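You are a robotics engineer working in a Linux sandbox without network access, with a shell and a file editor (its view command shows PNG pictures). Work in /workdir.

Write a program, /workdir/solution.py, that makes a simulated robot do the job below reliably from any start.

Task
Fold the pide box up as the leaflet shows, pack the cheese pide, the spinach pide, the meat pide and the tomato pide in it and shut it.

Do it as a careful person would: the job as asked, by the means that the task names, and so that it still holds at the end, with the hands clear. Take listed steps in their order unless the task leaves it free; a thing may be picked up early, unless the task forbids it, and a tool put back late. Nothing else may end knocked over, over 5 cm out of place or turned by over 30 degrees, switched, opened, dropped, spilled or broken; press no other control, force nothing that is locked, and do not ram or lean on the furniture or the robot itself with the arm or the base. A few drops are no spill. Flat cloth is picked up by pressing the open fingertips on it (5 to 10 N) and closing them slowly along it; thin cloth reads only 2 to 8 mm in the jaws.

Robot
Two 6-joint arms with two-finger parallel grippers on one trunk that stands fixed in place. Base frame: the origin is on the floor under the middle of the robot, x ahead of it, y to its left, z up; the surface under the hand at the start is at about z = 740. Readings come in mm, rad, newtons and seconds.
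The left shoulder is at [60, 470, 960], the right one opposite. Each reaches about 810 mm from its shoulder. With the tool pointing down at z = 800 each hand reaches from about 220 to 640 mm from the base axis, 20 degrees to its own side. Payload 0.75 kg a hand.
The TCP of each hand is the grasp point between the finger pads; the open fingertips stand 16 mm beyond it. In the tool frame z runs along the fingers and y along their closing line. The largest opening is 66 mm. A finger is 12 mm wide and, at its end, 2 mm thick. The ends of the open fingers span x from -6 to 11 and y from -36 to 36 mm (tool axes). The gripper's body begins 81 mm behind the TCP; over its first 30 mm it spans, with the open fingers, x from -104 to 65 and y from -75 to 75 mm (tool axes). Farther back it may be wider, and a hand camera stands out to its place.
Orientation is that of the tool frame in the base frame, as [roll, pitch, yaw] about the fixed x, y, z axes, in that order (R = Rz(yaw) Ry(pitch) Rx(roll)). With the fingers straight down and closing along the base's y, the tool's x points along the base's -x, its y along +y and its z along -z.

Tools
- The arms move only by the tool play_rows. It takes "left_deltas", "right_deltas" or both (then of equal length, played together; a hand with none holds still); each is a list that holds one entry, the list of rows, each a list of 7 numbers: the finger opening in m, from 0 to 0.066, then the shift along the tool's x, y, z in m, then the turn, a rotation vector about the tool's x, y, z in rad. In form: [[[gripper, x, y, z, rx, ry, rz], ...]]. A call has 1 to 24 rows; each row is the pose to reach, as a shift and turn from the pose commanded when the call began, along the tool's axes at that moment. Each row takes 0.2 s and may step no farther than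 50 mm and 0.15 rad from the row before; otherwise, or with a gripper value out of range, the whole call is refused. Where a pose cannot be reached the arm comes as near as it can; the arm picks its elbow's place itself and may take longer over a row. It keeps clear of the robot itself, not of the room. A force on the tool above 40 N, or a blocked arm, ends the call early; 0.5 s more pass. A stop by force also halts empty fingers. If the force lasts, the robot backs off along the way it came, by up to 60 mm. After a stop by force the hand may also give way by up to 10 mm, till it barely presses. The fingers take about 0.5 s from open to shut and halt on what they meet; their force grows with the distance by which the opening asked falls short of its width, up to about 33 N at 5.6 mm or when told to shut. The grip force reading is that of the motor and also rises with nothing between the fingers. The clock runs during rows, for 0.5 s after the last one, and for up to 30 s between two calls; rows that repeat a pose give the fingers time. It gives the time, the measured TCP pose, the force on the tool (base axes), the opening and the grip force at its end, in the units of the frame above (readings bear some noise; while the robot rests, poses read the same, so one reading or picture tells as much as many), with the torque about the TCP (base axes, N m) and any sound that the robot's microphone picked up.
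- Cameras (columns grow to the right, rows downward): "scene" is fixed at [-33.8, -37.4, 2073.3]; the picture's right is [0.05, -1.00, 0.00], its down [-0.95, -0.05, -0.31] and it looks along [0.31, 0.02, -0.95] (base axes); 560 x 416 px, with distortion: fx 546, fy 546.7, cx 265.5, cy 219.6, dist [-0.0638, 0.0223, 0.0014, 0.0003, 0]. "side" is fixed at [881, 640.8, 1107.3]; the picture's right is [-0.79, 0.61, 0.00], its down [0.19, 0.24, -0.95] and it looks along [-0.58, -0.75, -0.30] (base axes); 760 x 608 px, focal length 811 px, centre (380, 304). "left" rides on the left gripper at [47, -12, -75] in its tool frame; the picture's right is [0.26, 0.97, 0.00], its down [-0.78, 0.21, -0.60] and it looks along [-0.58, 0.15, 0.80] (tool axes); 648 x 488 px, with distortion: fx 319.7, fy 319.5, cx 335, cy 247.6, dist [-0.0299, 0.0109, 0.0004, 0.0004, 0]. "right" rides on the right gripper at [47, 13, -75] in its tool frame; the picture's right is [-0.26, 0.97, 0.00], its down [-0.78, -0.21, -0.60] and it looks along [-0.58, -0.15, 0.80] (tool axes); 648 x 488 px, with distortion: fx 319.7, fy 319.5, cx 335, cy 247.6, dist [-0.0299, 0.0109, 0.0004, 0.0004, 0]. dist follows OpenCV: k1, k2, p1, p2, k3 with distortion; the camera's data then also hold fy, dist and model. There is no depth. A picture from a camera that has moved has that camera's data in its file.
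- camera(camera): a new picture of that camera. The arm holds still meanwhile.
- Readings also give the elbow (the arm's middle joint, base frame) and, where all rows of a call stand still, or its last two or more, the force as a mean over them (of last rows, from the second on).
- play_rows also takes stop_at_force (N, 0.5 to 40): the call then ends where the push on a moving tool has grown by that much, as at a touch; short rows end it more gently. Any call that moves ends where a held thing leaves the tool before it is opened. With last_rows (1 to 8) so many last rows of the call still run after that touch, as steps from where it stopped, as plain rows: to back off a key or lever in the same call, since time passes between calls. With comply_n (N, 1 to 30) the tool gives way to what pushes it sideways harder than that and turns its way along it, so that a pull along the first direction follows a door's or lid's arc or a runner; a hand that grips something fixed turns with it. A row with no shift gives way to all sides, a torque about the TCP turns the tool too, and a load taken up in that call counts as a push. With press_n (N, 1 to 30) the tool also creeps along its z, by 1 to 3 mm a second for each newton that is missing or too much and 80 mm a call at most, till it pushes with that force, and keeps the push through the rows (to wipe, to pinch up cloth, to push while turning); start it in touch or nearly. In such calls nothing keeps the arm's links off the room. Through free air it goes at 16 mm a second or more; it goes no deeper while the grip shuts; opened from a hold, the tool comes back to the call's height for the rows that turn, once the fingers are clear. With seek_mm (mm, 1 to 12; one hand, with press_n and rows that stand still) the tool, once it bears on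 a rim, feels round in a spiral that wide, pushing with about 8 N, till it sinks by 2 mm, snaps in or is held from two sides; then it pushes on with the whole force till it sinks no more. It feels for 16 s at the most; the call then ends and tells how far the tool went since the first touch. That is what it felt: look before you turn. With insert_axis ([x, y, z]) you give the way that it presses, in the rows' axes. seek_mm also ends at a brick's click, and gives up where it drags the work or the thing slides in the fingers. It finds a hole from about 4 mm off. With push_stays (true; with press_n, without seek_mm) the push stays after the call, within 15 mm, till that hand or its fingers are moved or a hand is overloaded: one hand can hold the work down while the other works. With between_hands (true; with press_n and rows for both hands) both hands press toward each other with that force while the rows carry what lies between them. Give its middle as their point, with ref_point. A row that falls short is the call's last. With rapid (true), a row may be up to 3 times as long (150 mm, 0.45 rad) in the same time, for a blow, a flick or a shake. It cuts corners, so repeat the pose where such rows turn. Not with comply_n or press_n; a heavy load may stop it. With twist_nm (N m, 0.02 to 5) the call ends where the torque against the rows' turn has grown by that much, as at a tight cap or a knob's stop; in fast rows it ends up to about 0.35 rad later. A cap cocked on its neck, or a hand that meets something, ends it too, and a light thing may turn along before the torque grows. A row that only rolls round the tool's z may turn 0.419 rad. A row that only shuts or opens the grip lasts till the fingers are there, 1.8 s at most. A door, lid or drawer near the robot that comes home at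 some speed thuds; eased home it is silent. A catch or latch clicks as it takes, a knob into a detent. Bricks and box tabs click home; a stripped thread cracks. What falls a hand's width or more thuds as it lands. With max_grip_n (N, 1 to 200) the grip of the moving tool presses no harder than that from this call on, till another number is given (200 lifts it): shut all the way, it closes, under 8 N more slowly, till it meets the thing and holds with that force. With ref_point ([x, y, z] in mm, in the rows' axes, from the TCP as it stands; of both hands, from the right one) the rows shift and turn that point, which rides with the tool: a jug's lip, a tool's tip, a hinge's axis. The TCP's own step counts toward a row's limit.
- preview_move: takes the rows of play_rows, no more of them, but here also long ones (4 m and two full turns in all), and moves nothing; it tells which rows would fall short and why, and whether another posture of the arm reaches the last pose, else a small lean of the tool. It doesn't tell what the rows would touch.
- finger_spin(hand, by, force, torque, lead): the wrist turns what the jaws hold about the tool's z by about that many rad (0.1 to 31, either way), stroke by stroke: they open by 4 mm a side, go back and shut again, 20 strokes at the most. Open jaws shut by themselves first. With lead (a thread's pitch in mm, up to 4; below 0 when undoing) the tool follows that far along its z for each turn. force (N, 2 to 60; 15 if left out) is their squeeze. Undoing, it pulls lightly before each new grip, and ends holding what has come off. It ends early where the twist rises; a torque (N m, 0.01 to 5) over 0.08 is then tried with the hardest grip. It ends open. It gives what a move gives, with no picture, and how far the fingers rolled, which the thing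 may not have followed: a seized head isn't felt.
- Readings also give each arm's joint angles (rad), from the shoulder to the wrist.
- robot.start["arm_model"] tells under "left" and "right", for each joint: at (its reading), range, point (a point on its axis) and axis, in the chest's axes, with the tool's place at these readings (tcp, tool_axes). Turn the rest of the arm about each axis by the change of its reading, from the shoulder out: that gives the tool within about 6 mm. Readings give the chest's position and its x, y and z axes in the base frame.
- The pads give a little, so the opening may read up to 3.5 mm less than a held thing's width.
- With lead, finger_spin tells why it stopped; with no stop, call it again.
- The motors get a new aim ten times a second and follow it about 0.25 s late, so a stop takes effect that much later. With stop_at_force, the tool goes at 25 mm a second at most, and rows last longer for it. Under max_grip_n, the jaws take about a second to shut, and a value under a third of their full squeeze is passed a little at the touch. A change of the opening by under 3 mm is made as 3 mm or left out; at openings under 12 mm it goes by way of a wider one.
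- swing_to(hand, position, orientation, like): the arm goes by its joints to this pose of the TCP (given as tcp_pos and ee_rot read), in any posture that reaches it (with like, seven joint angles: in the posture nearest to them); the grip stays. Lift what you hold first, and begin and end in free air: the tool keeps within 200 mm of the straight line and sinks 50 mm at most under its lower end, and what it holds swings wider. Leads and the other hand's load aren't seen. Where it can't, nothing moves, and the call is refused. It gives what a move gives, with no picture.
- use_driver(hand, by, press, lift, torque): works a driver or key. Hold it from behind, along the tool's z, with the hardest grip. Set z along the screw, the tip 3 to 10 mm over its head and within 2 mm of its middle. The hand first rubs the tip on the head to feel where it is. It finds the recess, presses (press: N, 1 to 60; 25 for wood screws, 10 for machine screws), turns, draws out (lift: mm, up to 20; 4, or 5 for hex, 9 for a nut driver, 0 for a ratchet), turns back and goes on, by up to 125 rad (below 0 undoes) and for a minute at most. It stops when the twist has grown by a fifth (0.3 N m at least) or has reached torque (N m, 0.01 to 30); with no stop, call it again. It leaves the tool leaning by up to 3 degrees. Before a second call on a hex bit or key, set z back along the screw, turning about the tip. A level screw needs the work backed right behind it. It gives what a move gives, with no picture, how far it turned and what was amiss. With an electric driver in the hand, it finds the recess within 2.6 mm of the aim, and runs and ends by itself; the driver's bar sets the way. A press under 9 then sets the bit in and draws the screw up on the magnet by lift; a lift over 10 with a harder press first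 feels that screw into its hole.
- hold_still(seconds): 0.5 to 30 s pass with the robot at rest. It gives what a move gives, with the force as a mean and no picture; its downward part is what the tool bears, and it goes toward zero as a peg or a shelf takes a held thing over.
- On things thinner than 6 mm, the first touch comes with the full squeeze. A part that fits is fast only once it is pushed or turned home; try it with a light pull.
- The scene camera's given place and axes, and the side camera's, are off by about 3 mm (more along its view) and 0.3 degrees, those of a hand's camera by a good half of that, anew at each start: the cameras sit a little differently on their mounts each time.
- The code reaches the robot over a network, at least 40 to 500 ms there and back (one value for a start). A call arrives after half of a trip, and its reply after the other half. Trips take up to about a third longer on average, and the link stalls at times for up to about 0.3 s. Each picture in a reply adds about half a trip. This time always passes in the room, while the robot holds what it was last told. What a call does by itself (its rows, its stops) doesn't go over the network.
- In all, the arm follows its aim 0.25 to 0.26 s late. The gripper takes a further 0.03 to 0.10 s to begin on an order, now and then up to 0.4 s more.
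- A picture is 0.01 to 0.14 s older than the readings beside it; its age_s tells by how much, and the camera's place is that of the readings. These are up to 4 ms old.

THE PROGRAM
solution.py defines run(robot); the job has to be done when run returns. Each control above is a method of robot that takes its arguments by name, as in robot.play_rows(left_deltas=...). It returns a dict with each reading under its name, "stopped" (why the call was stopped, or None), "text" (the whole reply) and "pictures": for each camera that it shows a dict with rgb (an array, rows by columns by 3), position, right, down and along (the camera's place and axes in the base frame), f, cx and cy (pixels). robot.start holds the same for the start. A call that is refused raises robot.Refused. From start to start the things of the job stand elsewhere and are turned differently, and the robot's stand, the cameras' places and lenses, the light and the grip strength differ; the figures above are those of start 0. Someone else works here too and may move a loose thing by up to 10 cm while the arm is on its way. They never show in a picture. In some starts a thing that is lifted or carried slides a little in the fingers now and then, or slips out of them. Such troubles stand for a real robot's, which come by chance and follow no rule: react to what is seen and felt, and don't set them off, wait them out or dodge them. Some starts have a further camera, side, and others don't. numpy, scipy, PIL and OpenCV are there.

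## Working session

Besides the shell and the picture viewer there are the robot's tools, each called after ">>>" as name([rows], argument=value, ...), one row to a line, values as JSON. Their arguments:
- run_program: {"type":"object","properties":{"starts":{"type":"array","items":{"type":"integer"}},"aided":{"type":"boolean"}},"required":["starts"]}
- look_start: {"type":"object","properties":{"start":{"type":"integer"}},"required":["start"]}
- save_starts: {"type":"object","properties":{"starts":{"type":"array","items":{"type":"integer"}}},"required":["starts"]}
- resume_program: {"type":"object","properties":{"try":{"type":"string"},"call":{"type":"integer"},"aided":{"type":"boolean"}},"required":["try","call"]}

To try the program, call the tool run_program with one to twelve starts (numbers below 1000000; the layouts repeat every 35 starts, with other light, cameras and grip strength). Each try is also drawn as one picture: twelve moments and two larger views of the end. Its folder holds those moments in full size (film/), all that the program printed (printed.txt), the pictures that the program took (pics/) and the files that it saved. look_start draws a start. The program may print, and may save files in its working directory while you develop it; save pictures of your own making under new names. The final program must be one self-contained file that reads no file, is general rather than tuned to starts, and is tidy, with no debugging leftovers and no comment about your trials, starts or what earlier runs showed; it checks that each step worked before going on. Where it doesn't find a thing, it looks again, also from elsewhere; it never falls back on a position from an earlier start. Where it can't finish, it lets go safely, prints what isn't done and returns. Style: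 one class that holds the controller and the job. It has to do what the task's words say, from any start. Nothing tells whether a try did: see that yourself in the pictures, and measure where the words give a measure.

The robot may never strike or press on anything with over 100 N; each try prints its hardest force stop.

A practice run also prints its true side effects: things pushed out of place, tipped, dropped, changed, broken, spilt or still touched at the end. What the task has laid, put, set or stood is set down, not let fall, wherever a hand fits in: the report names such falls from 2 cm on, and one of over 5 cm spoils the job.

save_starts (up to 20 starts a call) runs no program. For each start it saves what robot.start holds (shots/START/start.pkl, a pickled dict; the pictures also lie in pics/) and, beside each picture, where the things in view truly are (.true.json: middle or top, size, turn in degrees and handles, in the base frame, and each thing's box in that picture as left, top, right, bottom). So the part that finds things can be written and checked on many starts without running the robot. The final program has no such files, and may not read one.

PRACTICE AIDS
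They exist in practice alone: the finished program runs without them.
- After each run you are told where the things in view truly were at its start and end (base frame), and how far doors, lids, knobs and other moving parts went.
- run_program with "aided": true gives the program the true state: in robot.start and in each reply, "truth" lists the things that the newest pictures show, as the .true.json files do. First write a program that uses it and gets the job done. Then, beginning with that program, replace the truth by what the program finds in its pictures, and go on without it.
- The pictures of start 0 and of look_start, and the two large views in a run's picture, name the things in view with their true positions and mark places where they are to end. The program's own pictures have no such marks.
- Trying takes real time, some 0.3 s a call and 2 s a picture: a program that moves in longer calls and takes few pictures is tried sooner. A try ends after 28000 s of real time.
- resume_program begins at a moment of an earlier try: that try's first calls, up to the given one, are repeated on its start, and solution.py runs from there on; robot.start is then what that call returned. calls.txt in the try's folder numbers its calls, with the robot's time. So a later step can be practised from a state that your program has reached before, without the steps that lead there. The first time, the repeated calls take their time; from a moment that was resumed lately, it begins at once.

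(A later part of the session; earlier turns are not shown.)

View /tmp/m0.png

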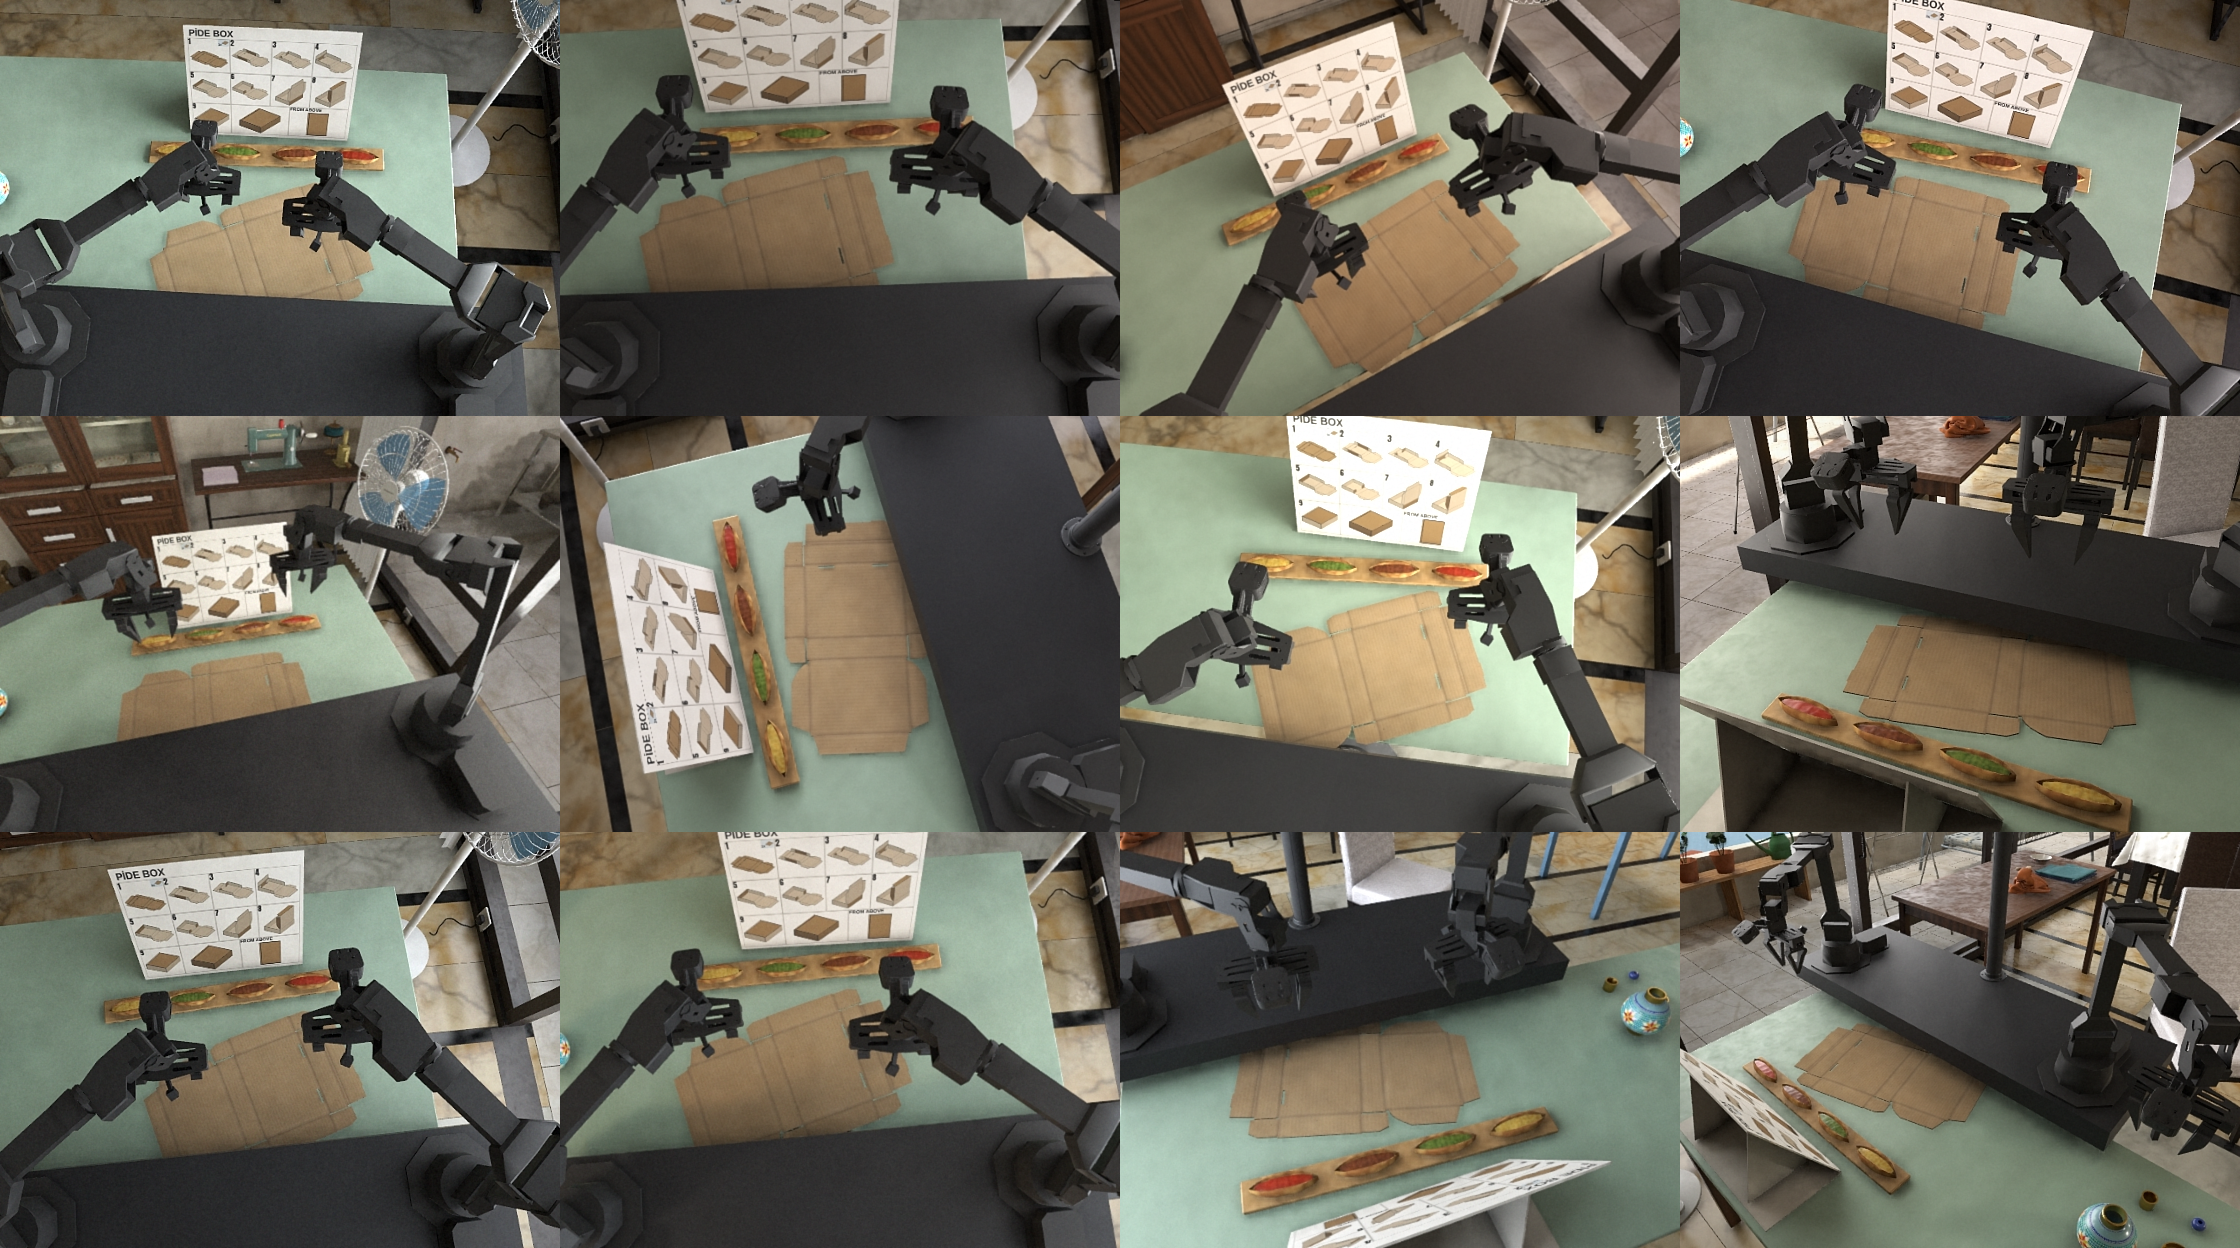

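View /tmp/m1.png

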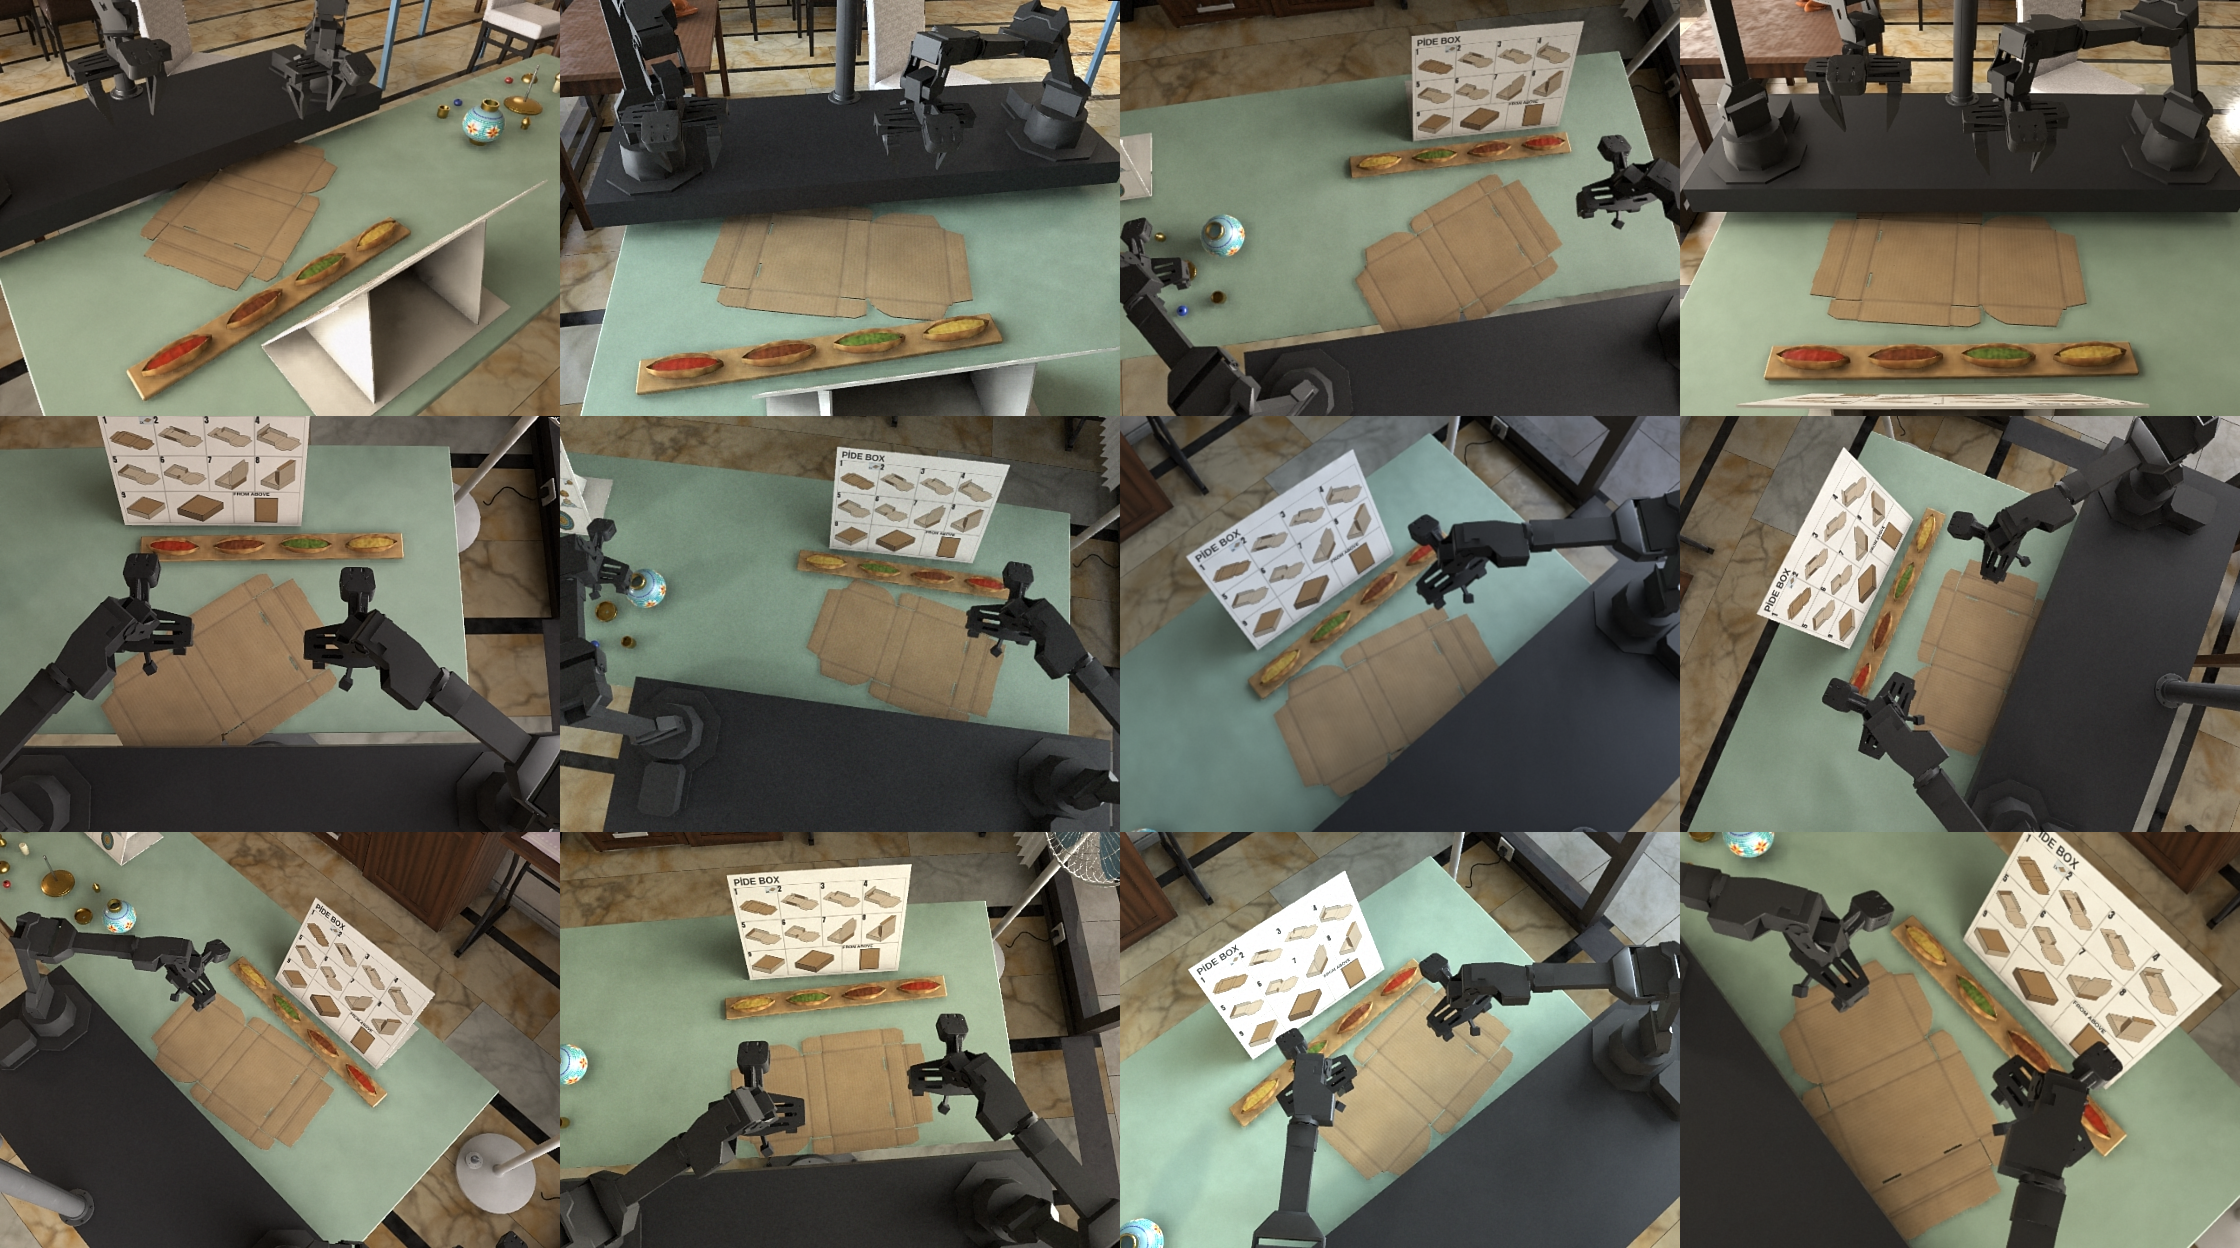

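View /tmp/m2.png

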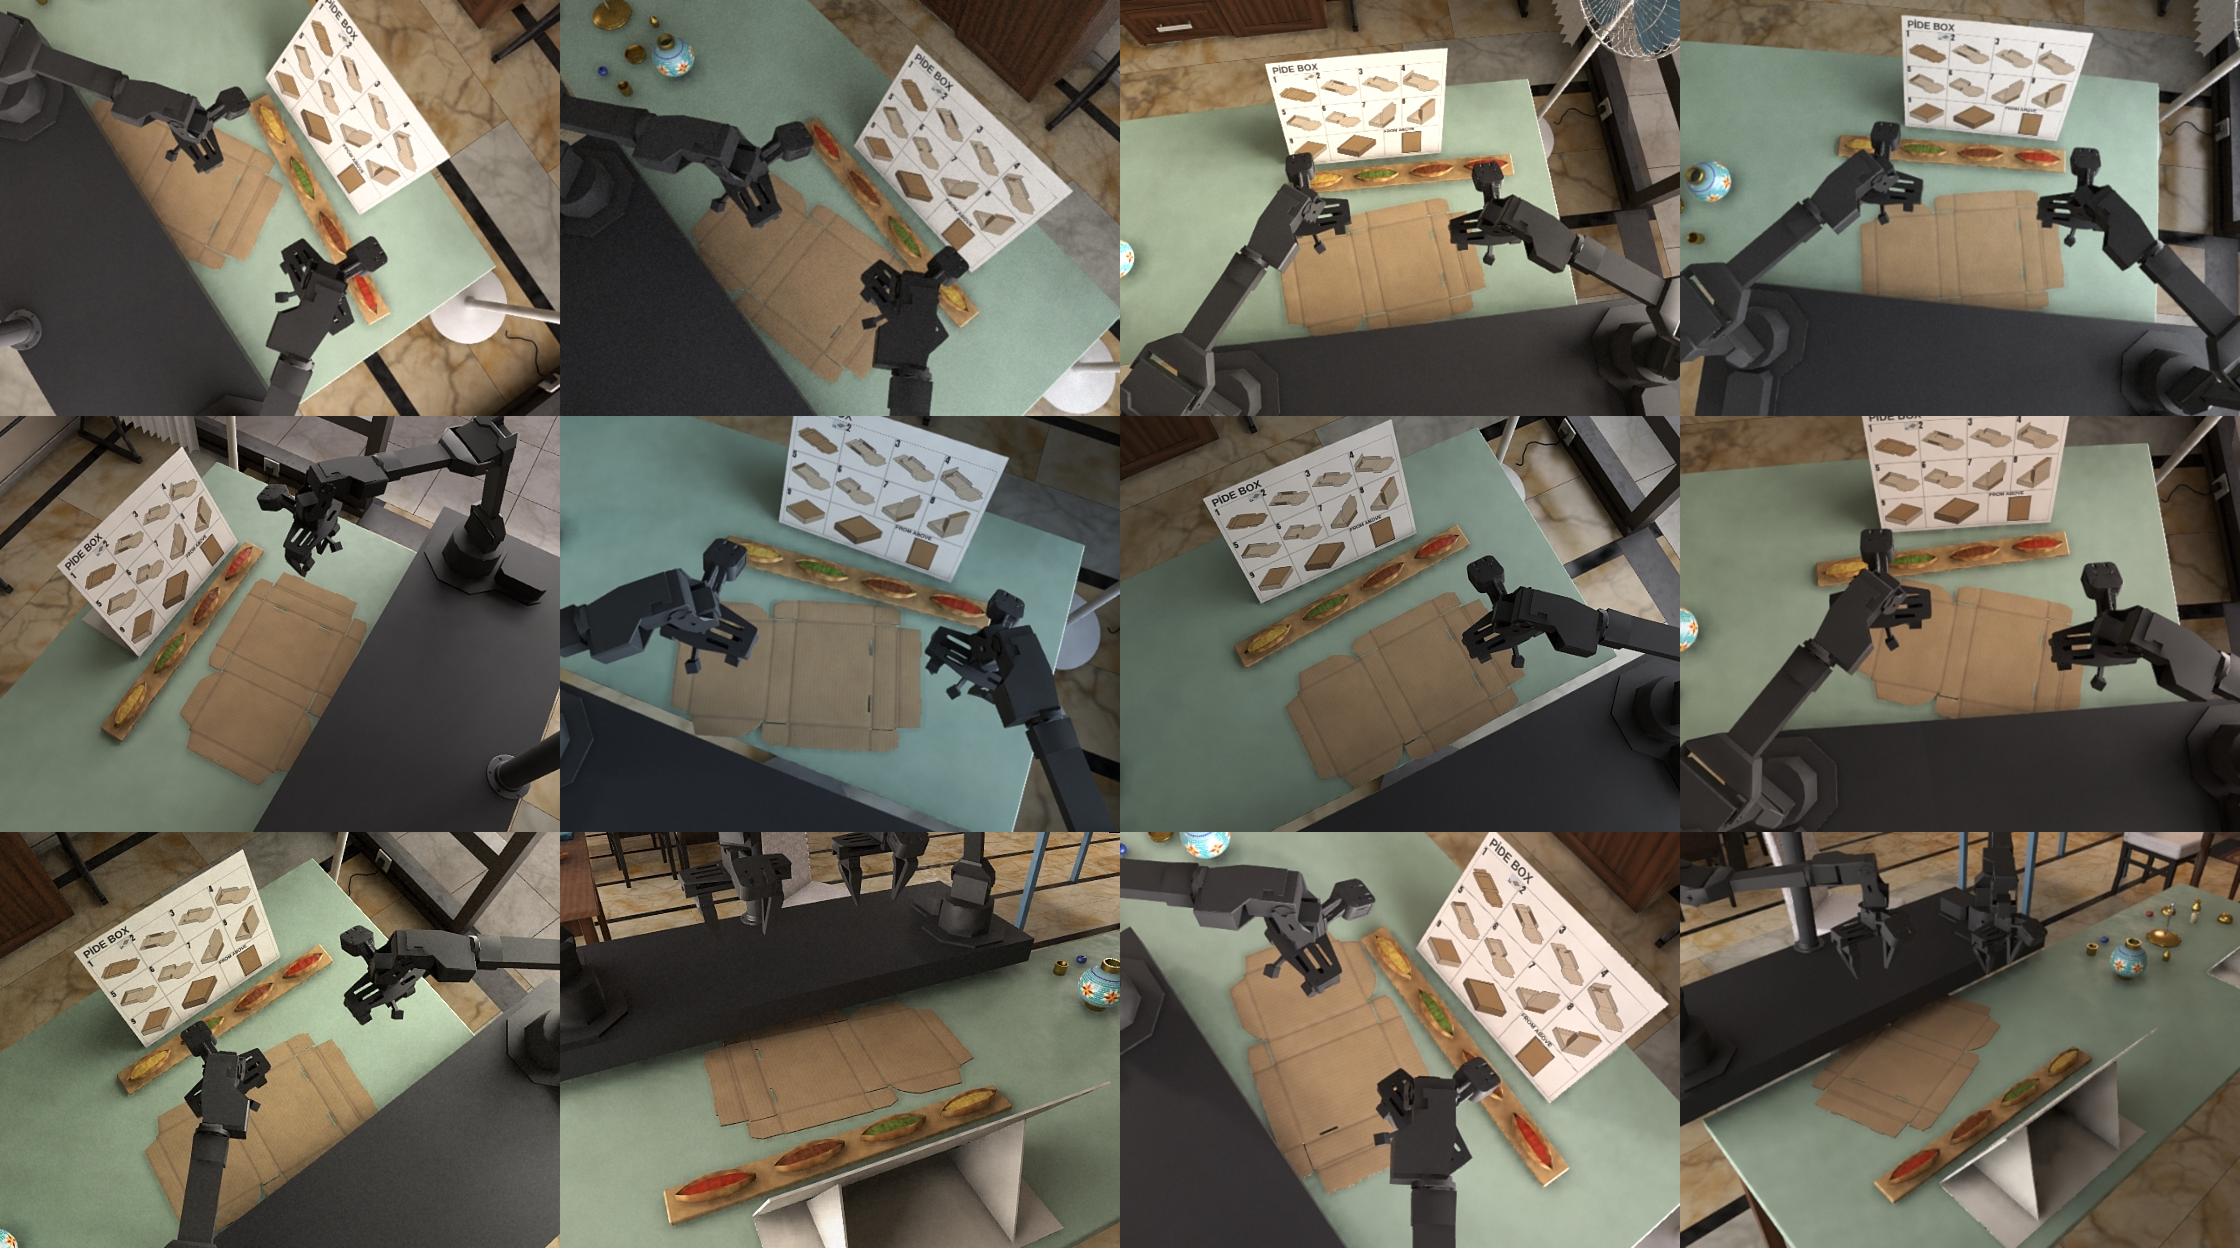

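```bash
cd /workdir; cat > /tmp/a.py <<'E'
import json,pickle,numpy as np
from collections import defaultdict
A=defaultdict(list)
for s in list(range(37))+[70]:
    T={}
    for c in ['scene','left','right','side']:
        try:
            for t in json.load(open(f'shots/{s}/pics/000_{c}.true.json'))['things']: T[t['name']]=t
        except Exception as e: print('no',c)
    b=T['pide box']; 
    ax=np.array(T['pide box lid']['centre'])-np.array(T['pide box front wall']['centre']) if 'pide box lid' in T and 'pide box front wall' in T else None
    if ax is None: continue
    yaw=np.arctan2(ax[1],ax[0])-np.pi/2
    R=np.array([[np.cos(yaw),-np.sin(yaw),0],[np.sin(yaw),np.cos(yaw),0],[0,0,1]])
    c=np.array(b['centre'])
    for n,t in T.items():
        if n.startswith('pide box ') and 'pivot' in t:
            A[n].append(np.r_[R.T@(np.array(t['centre'])-c),R.T@(np.array(t['pivot'])-c),R.T@np.array(t['axis']),R.T@(np.array(t['handles'][0])-c) if 'handles' in t else [0,0,0],t['shut_open']])
        elif n=='pide box inside': A[n].append(R.T@(np.array(t['top'])-c))
        elif not n.endswith(' pide') and n!='pide box': print(s,t)
np.set_printoptions(precision=1,suppress=True,linewidth=200)
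for n in A: print(f'{n:28s}',len(A[n]),np.mean(A[n],0), np.std(A[n],0).max().round(2))
E
python3 /tmp/a.py; python3 - <<'E'
from PIL import Image
im=Image.open('/workdir/shots/0/pics/000_left.png'); print(im.size)
E
```

```text
15 {'name': 'pide board', 'centre': [528.0, -35.0, 746.0], 'size': [620.0, 62.0, 12.0], 'yaw': -89.0, 'tilt': 0, 'foot_top_z': [740.0, 752.0], 'box': [427, 256, 695, 532]}
35 {'name': 'pide board', 'centre': [566.0, -4.0, 746.0], 'size': [620.0, 62.0, 12.0], 'yaw': -89.0, 'tilt': 0, 'foot_top_z': [740.0, 752.0], 'box': [125, 161, 354, 490]}
pide box inside              29 [-0.   1.9  2. ] 0.41
pide box right back ear      22 [135.4 110.4   0.  136.   83.3   0.    1.    0.    0.  131.2 130.9   0.   90.    0. ] 0.48
pide box right lid wing      23 [125.5 219.7   0.  107.  216.6   0.   -0.   -1.    0.  138.9 230.6   0.   90.    0. ] 0.43
pide box back wall           26 [  0.1 111.    0.    0.1  86.7   0.    1.   -0.    0.    0.    0.    0.   90.    0. ] 0.43
pide box lid                 29 [ -0.  216.3   0.   -0.1 134.7   0.    1.   -0.    0.    0.    0.    0.   90.    0. ] 0.45
pide box right side          22 [135.6   0.1   0.  111.5   0.1   0.   -0.   -1.    0.    0.    0.    0.   90.    0. ] 0.53
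pide box left side           10 [-135.6    0.1    0.  -111.4    0.     0.    -0.     1.     0.     0.     0.     0.    90.     0. ] 0.62
pide box front wall          29 [  -0.  -110.6    0.    -0.1  -86.5    0.    -1.     0.     0.     0.     0.     0.    90.     0. ] 0.45
pide box lid flap            17 [  0.  317.6   0.   -0.  297.7   0.    1.   -0.    0.   -0.2 329.7   0.   90.    0. ] 0.57
pide box left front ear      21 [-135.6 -112.4    0.  -136.3  -83.1    0.    -1.     0.     0.  -125.8 -135.1    0.    90.     0. ] 0.48
pide box wall top            28 [   0.  -138.2    0.    -0.  -134.4    0.    -1.     0.     0.     0.     0.     0.    90.     0. ] 0.43
pide box inner wall          26 [   0.1 -165.     0.     0.  -141.2    0.    -1.     0.     0.     0.  -180.6    0.    90.     0. ] 0.45
pide box left lid wing       9 [-125.5  219.6    0.  -107.   216.7    0.     0.     1.     0.  -139.   230.7    0.    90.     0. ] 0.61
pide box left back ear       7 [-135.5  110.6    0.  -136.1   83.5    0.     1.    -0.     0.  -125.7  130.9    0.    90.     0. ] 0.48
pide box right front ear     19 [ 135.4 -112.5    0.   136.2  -83.2    0.    -1.     0.     0.   131.2 -135.2    0.    90.     0. ] 0.47
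(648, 488)
```

```bash
cd /workdir; cat > /tmp/b.py <<'E'
from PIL import Image
ims=[Image.open(f'shots/{s}/pics/000_side.png') for s in range(12)]
print([i.size for i in ims])
M=Image.new('RGB',(560*4,448*3))
for j in range(12):
    M.paste(ims[j].resize((560,448)),((j%4)*560,(j//4)*448))
M.save(f'/tmp/m0.png')
import pickle
for s in range(37):
    d=pickle.load(open(f'shots/{s}/start.pkl','rb'))
    print(s,[k for k in d if isinstance(d[k],dict)],d['scene']['position'],d['scene']['f'],d['left']['f'],d['left']['cx'],d['left']['cy'],d['left']['rgb'].shape,d['left_tcp_pos'],d['right_tcp_pos'],d['arm_model']['left']['point'][1]) if 'scene' in d else print(s,list(d['pictures']),[ (d['pictures'][c]['position'],d['pictures'][c]['f']) for c in ['scene']],d['pictures']['left']['f'],d['pictures']['left']['cx'],d['left_tcp_pos'],d['right_tcp_pos'],d['arm_model']['left']['point'][1])
E
python3 /tmp/b.py
```

```text
[(760, 608), (760, 608), (760, 608), (760, 608), (760, 608), (760, 608), (760, 608), (760, 608), (760, 608), (760, 608), (760, 608), (760, 608)]
0 ['scene', 'right', 'left', 'side'] [(array([ -33.8,  -37.4, 2073.3]), 546.0)] 319.7 335.0 [337.1, 108.6, 1029.0] [263.5, -121.6, 1069.0] [60.0, 470.0, 0.0]
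1 ['scene', 'right', 'left', 'side'] [(array([ 153.4,   45.9, 1812. ]), 492.2)] 319.7 335.0 [368.5, 254.0, 1019.7] [328.8, -131.4, 1047.8] [60.0, 470.0, 0.0]
2 ['scene', 'right', 'left', 'side'] [(array([ 100. ,  155.2, 1699.1]), 425.8)] 319.7 335.0 [331.6, 123.3, 997.9] [314.7, -161.4, 1069.3] [60.0, 470.0, 0.0]
3 ['scene', 'right', 'left', 'side'] [(array([ 1.9210e+02, -1.0000e-01,  1.7725e+03]), 447.9)] 319.7 335.0 [363.4, 206.9, 1056.6] [333.6, -118.6, 1016.4] [60.0, 470.0, 0.0]
4 ['scene', 'right', 'left', 'side'] [(array([-132. ,  -16.6, 1501.9]), 299.9)] 319.7 335.0 [328.9, 131.7, 1004.1] [424.1, -224.7, 987.2] [60.0, 470.0, 0.0]
5 ['scene', 'right', 'left', 'side'] [(array([ 440.4,  310. , 1926.6]), 546.0)] 319.7 335.0 [317.0, 726.2, 997.9] [334.8, -115.0, 994.6] [60.0, 470.0, 0.0]
6 ['scene', 'right', 'left', 'side'] [(array([ 238.3, -117.7, 1741.2]), 423.9)] 319.7 335.0 [334.7, 116.3, 1047.6] [445.7, -269.9, 995.2] [60.0, 470.0, 0.0]
7 ['scene', 'right', 'left', 'side'] [(array([ 993.2,  260.3, 1387.8]), 501.9)] 319.7 335.0 [315.7, 161.0, 1035.4] [328.9, -131.1, 1032.1] [60.0, 470.0, 0.0]
8 ['scene', 'right', 'left', 'side'] [(array([ 227.4,  -66.6, 1749.5]), 402.2)] 319.7 335.0 [342.3, 90.8, 1011.8] [359.0, -215.4, 1068.8] [60.0, 470.0, 0.0]
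9 ['scene', 'right', 'left', 'side'] [(array([ 202. ,  -20. , 1783.5]), 447.1)] 319.7 335.0 [382.9, 168.2, 979.1] [323.6, -144.7, 1032.7] [60.0, 470.0, 0.0]
10 ['scene', 'right', 'left', 'side'] [(array([ 887.9, -127.2, 1504.4]), 442.1)] 319.7 335.0 [374.9, 186.3, 1022.4] [329.7, -128.8, 1010.0] [60.0, 470.0, 0.0]
11 ['scene', 'right', 'left', 'side'] [(array([ 885.7,  763. , 1561.3]), 445.5)] 319.7 335.0 [338.1, 704.4, 1047.5] [390.6, -226.3, 1031.3] [60.0, 470.0, 0.0]
12 ['scene', 'right', 'left', 'side'] [(array([ 989.2, -358.4, 1407.9]), 463.2)] 319.7 335.0 [371.8, 192.1, 978.3] [316.5, -159.0, 1049.4] [60.0, 470.0, 0.0]
13 ['scene', 'right', 'left', 'side'] [(array([ 994.3, -220.9, 1454.7]), 486.5)] 319.7 335.0 [353.7, 18.6, 997.8] [333.6, -347.9, 1018.3] [60.0, 470.0, 0.0]
14 ['scene', 'right', 'left', 'side'] [(array([ 165.5,  275.2, 1918.2]), 457.0)] 319.7 335.0 [328.6, 711.9, 967.2] [364.9, -204.9, 1015.5] [60.0, 470.0, 0.0]
15 ['scene', 'right', 'left', 'side'] [(array([ 968.9,  -43.9, 1467.1]), 487.2)] 319.7 335.0 [350.1, 56.1, 1022.6] [306.8, -177.3, 1071.7] [60.0, 470.0, 0.0]
16 ['scene', 'right', 'left', 'side'] [(array([ 242. ,   19.7, 1833.7]), 485.7)] 319.7 335.0 [366.6, 202.2, 1034.3] [335.0, -113.8, 1046.5] [60.0, 470.0, 0.0]
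17 ['scene', 'right', 'left', 'side'] [(array([ 116.2,  114.8, 1903.8]), 423.8)] 319.7 335.0 [369.7, 654.9, 952.4] [358.1, -215.0, 1044.7] [60.0, 470.0, 0.0]
18 ['scene', 'right', 'left', 'side'] [(array([ 114.4,  234.7, 1927.1]), 510.9)] 319.7 335.0 [324.2, 721.5, 1060.8] [336.8, -109.0, 1002.3] [60.0, 470.0, 0.0]
19 ['scene', 'right', 'left', 'side'] [(array([ 360.6,  174.7, 1777. ]), 365.0)] 319.7 335.0 [419.8, 298.4, 1036.3] [341.5, -92.6, 975.6] [60.0, 470.0, 0.0]
20 ['scene', 'right', 'left', 'side'] [(array([   7.3, -449.6, 2214.4]), 546.0)] 319.7 335.0 [326.2, 137.7, 1042.6] [310.0, -732.0, 988.6] [60.0, 470.0, 0.0]
21 ['scene', 'right', 'left', 'side'] [(array([ 276.7,  -83.8, 1774.4]), 383.5)] 319.7 335.0 [289.0, 24.1, 1073.6] [341.9, -308.0, 993.5] [60.0, 470.0, 0.0]
22 ['scene', 'right', 'left', 'side'] [(array([  93.9,  259.9, 2058.8]), 546.0)] 319.7 335.0 [372.2, 190.4, 1004.8] [333.5, -120.0, 1003.4] [60.0, 470.0, 0.0]
23 ['scene', 'right', 'left', 'side'] [(array([ 225.9, -251.4, 1749.4]), 546.0)] 319.7 335.0 [330.4, 128.4, 1000.1] [422.4, -215.5, 989.1] [60.0, 470.0, 0.0]
24 ['scene', 'right', 'left', 'side'] [(array([ 326.3, -192.5, 1873.7]), 462.1)] 319.7 335.0 [343.6, 84.2, 975.8] [364.5, -252.1, 1063.7] [60.0, 470.0, 0.0]
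25 ['scene', 'right', 'left', 'side'] [(array([ 251.8, -167.9, 1728.8]), 435.6)] 319.7 335.0 [329.1, 131.2, 1058.7] [385.1, -163.2, 986.3] [60.0, 470.0, 0.0]
26 ['scene', 'right', 'left', 'side'] [(array([ 209.1,  106.8, 1785.5]), 392.9)] 319.7 335.0 [387.5, 225.9, 1020.9] [338.2, -101.5, 1018.1] [60.0, 470.0, 0.0]
27 ['scene', 'right', 'left', 'side'] [(array([ 232.6,   60.4, 1757.2]), 385.8)] 319.7 335.0 [375.7, 184.7, 1000.5] [377.5, -178.6, 978.0] [60.0, 470.0, 0.0]
28 ['scene', 'right', 'left', 'side'] [(array([  91.2,  443.8, 1857.9]), 506.6)] 319.7 335.0 [330.8, 709.7, 977.4] [335.4, -113.8, 1050.0] [60.0, 470.0, 0.0]
29 ['scene', 'right', 'left', 'side'] [(array([ 203.8,  -62.8, 1748.6]), 484.2)] 319.7 335.0 [317.3, 158.5, 1062.1] [420.9, -207.7, 976.2] [60.0, 470.0, 0.0]
30 ['scene', 'right', 'left', 'side'] [(array([ 211.8,  105.2, 1922.2]), 517.0)] 319.7 335.0 [345.1, 697.3, 1059.1] [315.4, -161.3, 1059.8] [60.0, 470.0, 0.0]
31 ['scene', 'right', 'left', 'side'] [(array([ 201.6,  131.4, 1749.6]), 430.1)] 319.7 335.0 [353.3, 224.6, 1034.5] [273.0, -98.4, 1058.4] [60.0, 470.0, 0.0]
32 ['scene', 'right', 'left', 'side'] [(array([ 197.3,  248.1, 1792.4]), 444.0)] 319.7 335.0 [367.6, 199.0, 973.6] [336.2, -109.8, 1006.3] [60.0, 470.0, 0.0]
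33 ['scene', 'right', 'left', 'side'] [(array([ 972.5, -328.9, 1400.2]), 487.3)] 319.7 335.0 [281.5, 70.5, 1071.2] [312.1, -167.3, 1066.4] [60.0, 470.0, 0.0]
34 ['scene', 'right', 'left', 'side'] [(array([ 227.7, -178. , 1756.7]), 546.0)] 319.7 335.0 [364.8, 204.3, 1029.5] [345.2, -77.1, 975.8] [60.0, 470.0, 0.0]
35 ['scene', 'right', 'left', 'side'] [(array([1106. , -634.3, 1614.4]), 546.0)] 319.7 335.0 [380.2, 174.3, 969.8] [328.5, -131.9, 1060.7] [60.0, 470.0, 0.0]
36 ['scene', 'right', 'left', 'side'] [(array([ 683.4, -729.9, 1098.2]), 534.7)] 319.7 335.0 [373.8, 258.5, 1031.3] [343.2, -86.3, 979.1] [60.0, 470.0, 0.0]
```

```bash
cd /workdir; cat > solution.py <<'E'
import numpy as np, os, sys, time
from scipy.spatial.transform import Rotation as Rot
def Rm(rpy): return Rot.from_euler('xyz',rpy).as_matrix()
DOWN=np.diag([-1.,1,-1])
def Rz(a): return Rot.from_euler('z',a,degrees=True).as_matrix()
def Ry(a): return Rot.from_euler('y',a,degrees=True).as_matrix()
def Rx(a): return Rot.from_euler('x',a,degrees=True).as_matrix()
def run(robot):
    print(os.getcwd(), os.listdir('.'), os.path.exists('/workdir/shots'), sys.version)
    print([a for a in dir(robot) if not a.startswith('_')])
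    s=robot.start
    cmd={h:(np.array(s[h+'_tcp_pos']),Rm(s[h+'_ee_rot'])) for h in('left','right')}
    def move(h,p,R,g=0.066,**kw):
        p=np.array(p,float)
        while True:
            p0,R0=cmd[h]
            d=R0.T@(p-p0); rv=Rot.from_matrix(R0.T@R).as_rotvec()
            n=int(max(1,np.ceil(np.linalg.norm(d)/40),np.ceil(np.linalg.norm(rv)/0.12)))
            m=min(n,24)
            rows=[[g,*(d*(i+1)/n/1000),*(rv*(i+1)/n)] for i in range(m)]
            r=robot.play_rows(**{h+'_deltas':[rows]},**kw)
            cmd[h]=(p0+R0@d*m/n,R0@Rot.from_rotvec(rv*m/n).as_matrix())
            if m==n: break
        print('cmd',h,cmd[h][0].round(1),Rot.from_matrix(cmd[h][1]).as_euler('xyz').round(3)); print(r['text']); print(list(r['pictures']))
        return r
    move('right',[330,-350,1000],DOWN)
    move('left',[520,80,980],Ry(-20)@DOWN)
    r=robot.camera(camera='left'); print(r['text'], r.keys())
    move('left',[580,60,960],Ry(-20)@DOWN)
    robot.camera(camera='left')
    move('left',[560,-20,950],Ry(-20)@DOWN)
    robot.camera(camera='left')
    move('left',[330,0,950],Ry(30)@DOWN)
    robot.camera(camera='left')
    move('left',[300,400,1000],DOWN)
    robot.camera(camera='scene')
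    robot.camera(camera='side')
    move('right',[350,-150,900],DOWN,g=0)
    robot.camera(camera='right')
    robot.camera(camera='side')
    robot.camera(camera='scene')
E
```

```text
(no output)
```

>>> run_program(starts=[0], aided=true)

```text
start 0: the program ran to its end; ended at 13 s after 16 calls; force stops 0; side effects: none; picture: runs/003_start0/film.png
truly, at the start (base frame, mm): pide box middle [307.0, -75.0, 741.0], turned 21.0 degrees; cheese pide middle [562.0, 227.0, 763.0], turned -86.0 degrees; pide box inside top [306.0, -73.0, 743.0], turned 21.0 degrees; spinach pide middle [565.0, 73.0, 762.0], turned -91.0 degrees; meat pide middle [567.0, -81.0, 762.0], turned -87.0 degrees; tomato pide middle [569.0, -235.0, 763.0], turned -92.0 degrees; pide box right back ear middle [394.0, 76.0, 741.0], turned to 0.0 degrees (shut 90.0, open 0.0); pide box right lid wing middle [346.0, 175.0, 741.0], turned to 0.0 degrees (shut 90.0, open 0.0); pide box back wall middle [267.0, 29.0, 741.0], turned to -0.0 degrees (shut 90.0, open 0.0); pide box lid middle [230.0, 127.0, 741.0], turned to -0.0 degrees (shut 90.0, open 0.0); pide box right side middle [433.0, -27.0, 741.0], turned to 0.0 degrees (shut 90.0, open 0.0); pide box left side middle [180.0, -123.0, 741.0], turned to 0.0 degrees (shut 90.0, open 0.0); pide box front wall middle [346.0, -178.0, 741.0], turned to -0.0 degrees (shut 90.0, open 0.0); pide box lid flap middle [194.0, 222.0, 741.0], turned to 0.0 degrees (shut 90.0, open 0.0); pide box left front ear middle [220.0, -228.0, 741.0], turned to -0.0 degrees (shut 90.0, open 0.0); pide box wall top middle [356.0, -204.0, 741.0], turned to -0.0 degrees (shut 90.0, open 0.0)
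truly, at the end (base frame, mm): pide box middle [307.0, -75.0, 741.0], turned 21.0 degrees; cheese pide middle [562.0, 227.0, 763.0], turned -86.0 degrees; pide box inside top [306.0, -73.0, 743.0], turned 21.0 degrees; spinach pide middle [565.0, 73.0, 762.0], turned -91.0 degrees; meat pide middle [567.0, -81.0, 762.0], turned -87.0 degrees; tomato pide middle [569.0, -235.0, 763.0], turned -92.0 degrees; pide box front wall middle [346.0, -178.0, 741.0], turned to -0.0 degrees (shut 90.0, open 0.0); pide box wall top middle [356.0, -204.0, 741.0], turned to -0.0 degrees (shut 90.0, open 0.0); pide box inner wall middle [365.0, -229.0, 741.0], turned to -0.0 degrees (shut 90.0, open 0.0); pide box right front ear middle [473.0, -132.0, 741.0], turned to -0.0 degrees (shut 90.0, open 0.0); pide box left front ear middle [220.0, -228.0, 741.0], turned to -0.0 degrees (shut 90.0, open 0.0); pide box right side middle [433.0, -27.0, 741.0], turned to 0.0 degrees (shut 90.0, open 0.0); pide box left side middle [180.0, -123.0, 741.0], turned to 0.0 degrees (shut 90.0, open 0.0); pide box back wall middle [267.0, 29.0, 741.0], turned to -0.0 degrees (shut 90.0, open 0.0); pide box right back ear middle [394.0, 76.0, 741.0], turned to 0.0 degrees (shut 90.0, open 0.0); pide box left back ear middle [141.0, -20.0, 741.0], turned to 0.0 degrees (shut 90.0, open 0.0)
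truly, parts that move: pide box right back ear turns from 90 (shut) to 0 (open) degrees: 0 at the start, 0 to 0 on the way, 0 at the end; pide box right lid wing turns from 90 (shut) to 0 (open) degrees: 0 at the start, 0 to 0 on the way, 0 at the end; pide box back wall turns from 90 (shut) to 0 (open) degrees: -0 at the start, -0 to -0 on the way, -0 at the end; pide box lid turns from 90 (shut) to 0 (open) degrees: -0 at the start, -0 to -0 on the way, -0 at the end; pide box right side turns from 90 (shut) to 0 (open) degrees: 0 at the start, 0 to 0 on the way, 0 at the end; pide box left side turns from 90 (shut) to 0 (open) degrees: 0 at the start, 0 to 0 on the way, 0 at the end; pide box front wall turns from 90 (shut) to 0 (open) degrees: -0 at the start, -0 to -0 on the way, -0 at the end; pide box lid flap turns from 90 (shut) to 0 (open) degrees: 0 at the start, 0 to 0 on the way, 0 at the end
: [[1.0, 0.0, 0.0], [0.0, 1.0, 0.0], [0.0, 0.0, 1.0]]
[]
cmd left [330.   0. 950.] [ 3.142 -0.524  3.142]
time_s: 7.8
left_tcp_pos: [311.1, 90.2, 960.4]
left_ee_rot: [3.128, -0.532, -3.133]
left_wrist_force: [3.7, -4.9, 0.6]
left_torque: [-0.04, -0.05, 0.03]
left_finger_gap: 66.0
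left_grasp_force: 0.0
left_joint angles: [0.826, 0.616, 0.0, 1.08, 0.387, 1.813, 0.852]
left_elbow: [210.9, 306.9, 1170.0]
right_tcp_pos: [330.4, -349.6, 994.9]
right_ee_rot: [3.14, -0.015, -3.141]
right_wrist_force: [3.2, 1.2, 0.5]
right_torque: [0.01, 0.05, 0.01]
right_finger_gap: 66.0
right_grasp_force: 0.1
right_joint angles: [0.414, -0.173, 0.0, 1.983, 0.009, 1.346, 0.412]
right_elbow: [67.1, -466.8, 1266.0]
left joints allow a turn about the tool's z of: [3.84, -2.094]
chest position: [-0.0, -0.0, 960.1]
chest axes: [[1.0, 0.0, 0.0], [0.0, 1.0, 0.0], [0.0, 0.0, 1.0]]
[]
cmd left [ 300.  400. 1000.] [-3.142  0.    -3.142]
time_s: 10.6
left_tcp_pos: [277.5, 489.8, 1018.4]
left_ee_rot: [-3.119, -0.016, 3.14]
left_wrist_force: [3.7, 1.1, 1.5]
left_torque: [-0.06, 0.13, 0.02]
left_finger_gap: 66.0
left_grasp_force: 0.0
left_joint angles: [-0.11, -0.447, 0.0, 2.145, 0.021, 1.461, -0.117]
left_elbow: [-15.0, 462.0, 1255.8]
right_tcp_pos: [330.2, -349.7, 995.0]
right_ee_rot: [3.14, -0.015, -3.141]
right_wrist_force: [2.4, 1.1, -0.3]
right_torque: [-0.03, 0.0, 0.01]
right_finger_gap: 66.0
right_grasp_force: 0.0
right_joint angles: [0.414, -0.173, 0.0, 1.984, 0.009, 1.346, 0.412]
right_elbow: [66.0, -467.0, 1265.9]
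left joints allow a turn about the tool's z of: [2.793, -3.142]
chest position: [-0.0, -0.0, 960.1]
chest axes: [[1.0, 0.0, 0.0], [0.0, 1.0, 0.0], [0.0, 0.0, 1.0]]
[]
cmd right [ 350. -150.  900.] [-3.142  0.    -3.142]
time_s: 12.5
left_tcp_pos: [276.9, 491.2, 1018.4]
left_ee_rot: [-3.119, -0.014, -3.141]
left_wrist_force: [2.8, 0.1, 0.5]
left_torque: [-0.05, 0.09, 0.0]
left_finger_gap: 66.0
left_grasp_force: 0.1
left_joint angles: [-0.117, -0.449, 0.0, 2.147, 0.021, 1.461, -0.119]
left_elbow: [-15.8, 461.1, 1255.8]
right_tcp_pos: [346.7, -152.5, 902.6]
right_ee_rot: [-3.142, -0.002, 3.138]
right_wrist_force: [-3.0, -3.0, -0.2]
right_torque: [-0.1, 0.16, 0.01]
right_finger_gap: 0.0
right_grasp_force: 25.7
right_joint angles: [0.834, 0.332, 0.0, 1.658, 0.003, 1.154, 0.836]
right_elbow: [163.0, -356.0, 1224.0]
right joints allow a turn about the tool's z of: [2.094, -3.84]
chest position: [-0.0, -0.0, 960.1]
chest axes: [[1.0, 0.0, 0.0], [0.0, 1.0, 0.0], [0.0, 0.0, 1.0]]
[]
```

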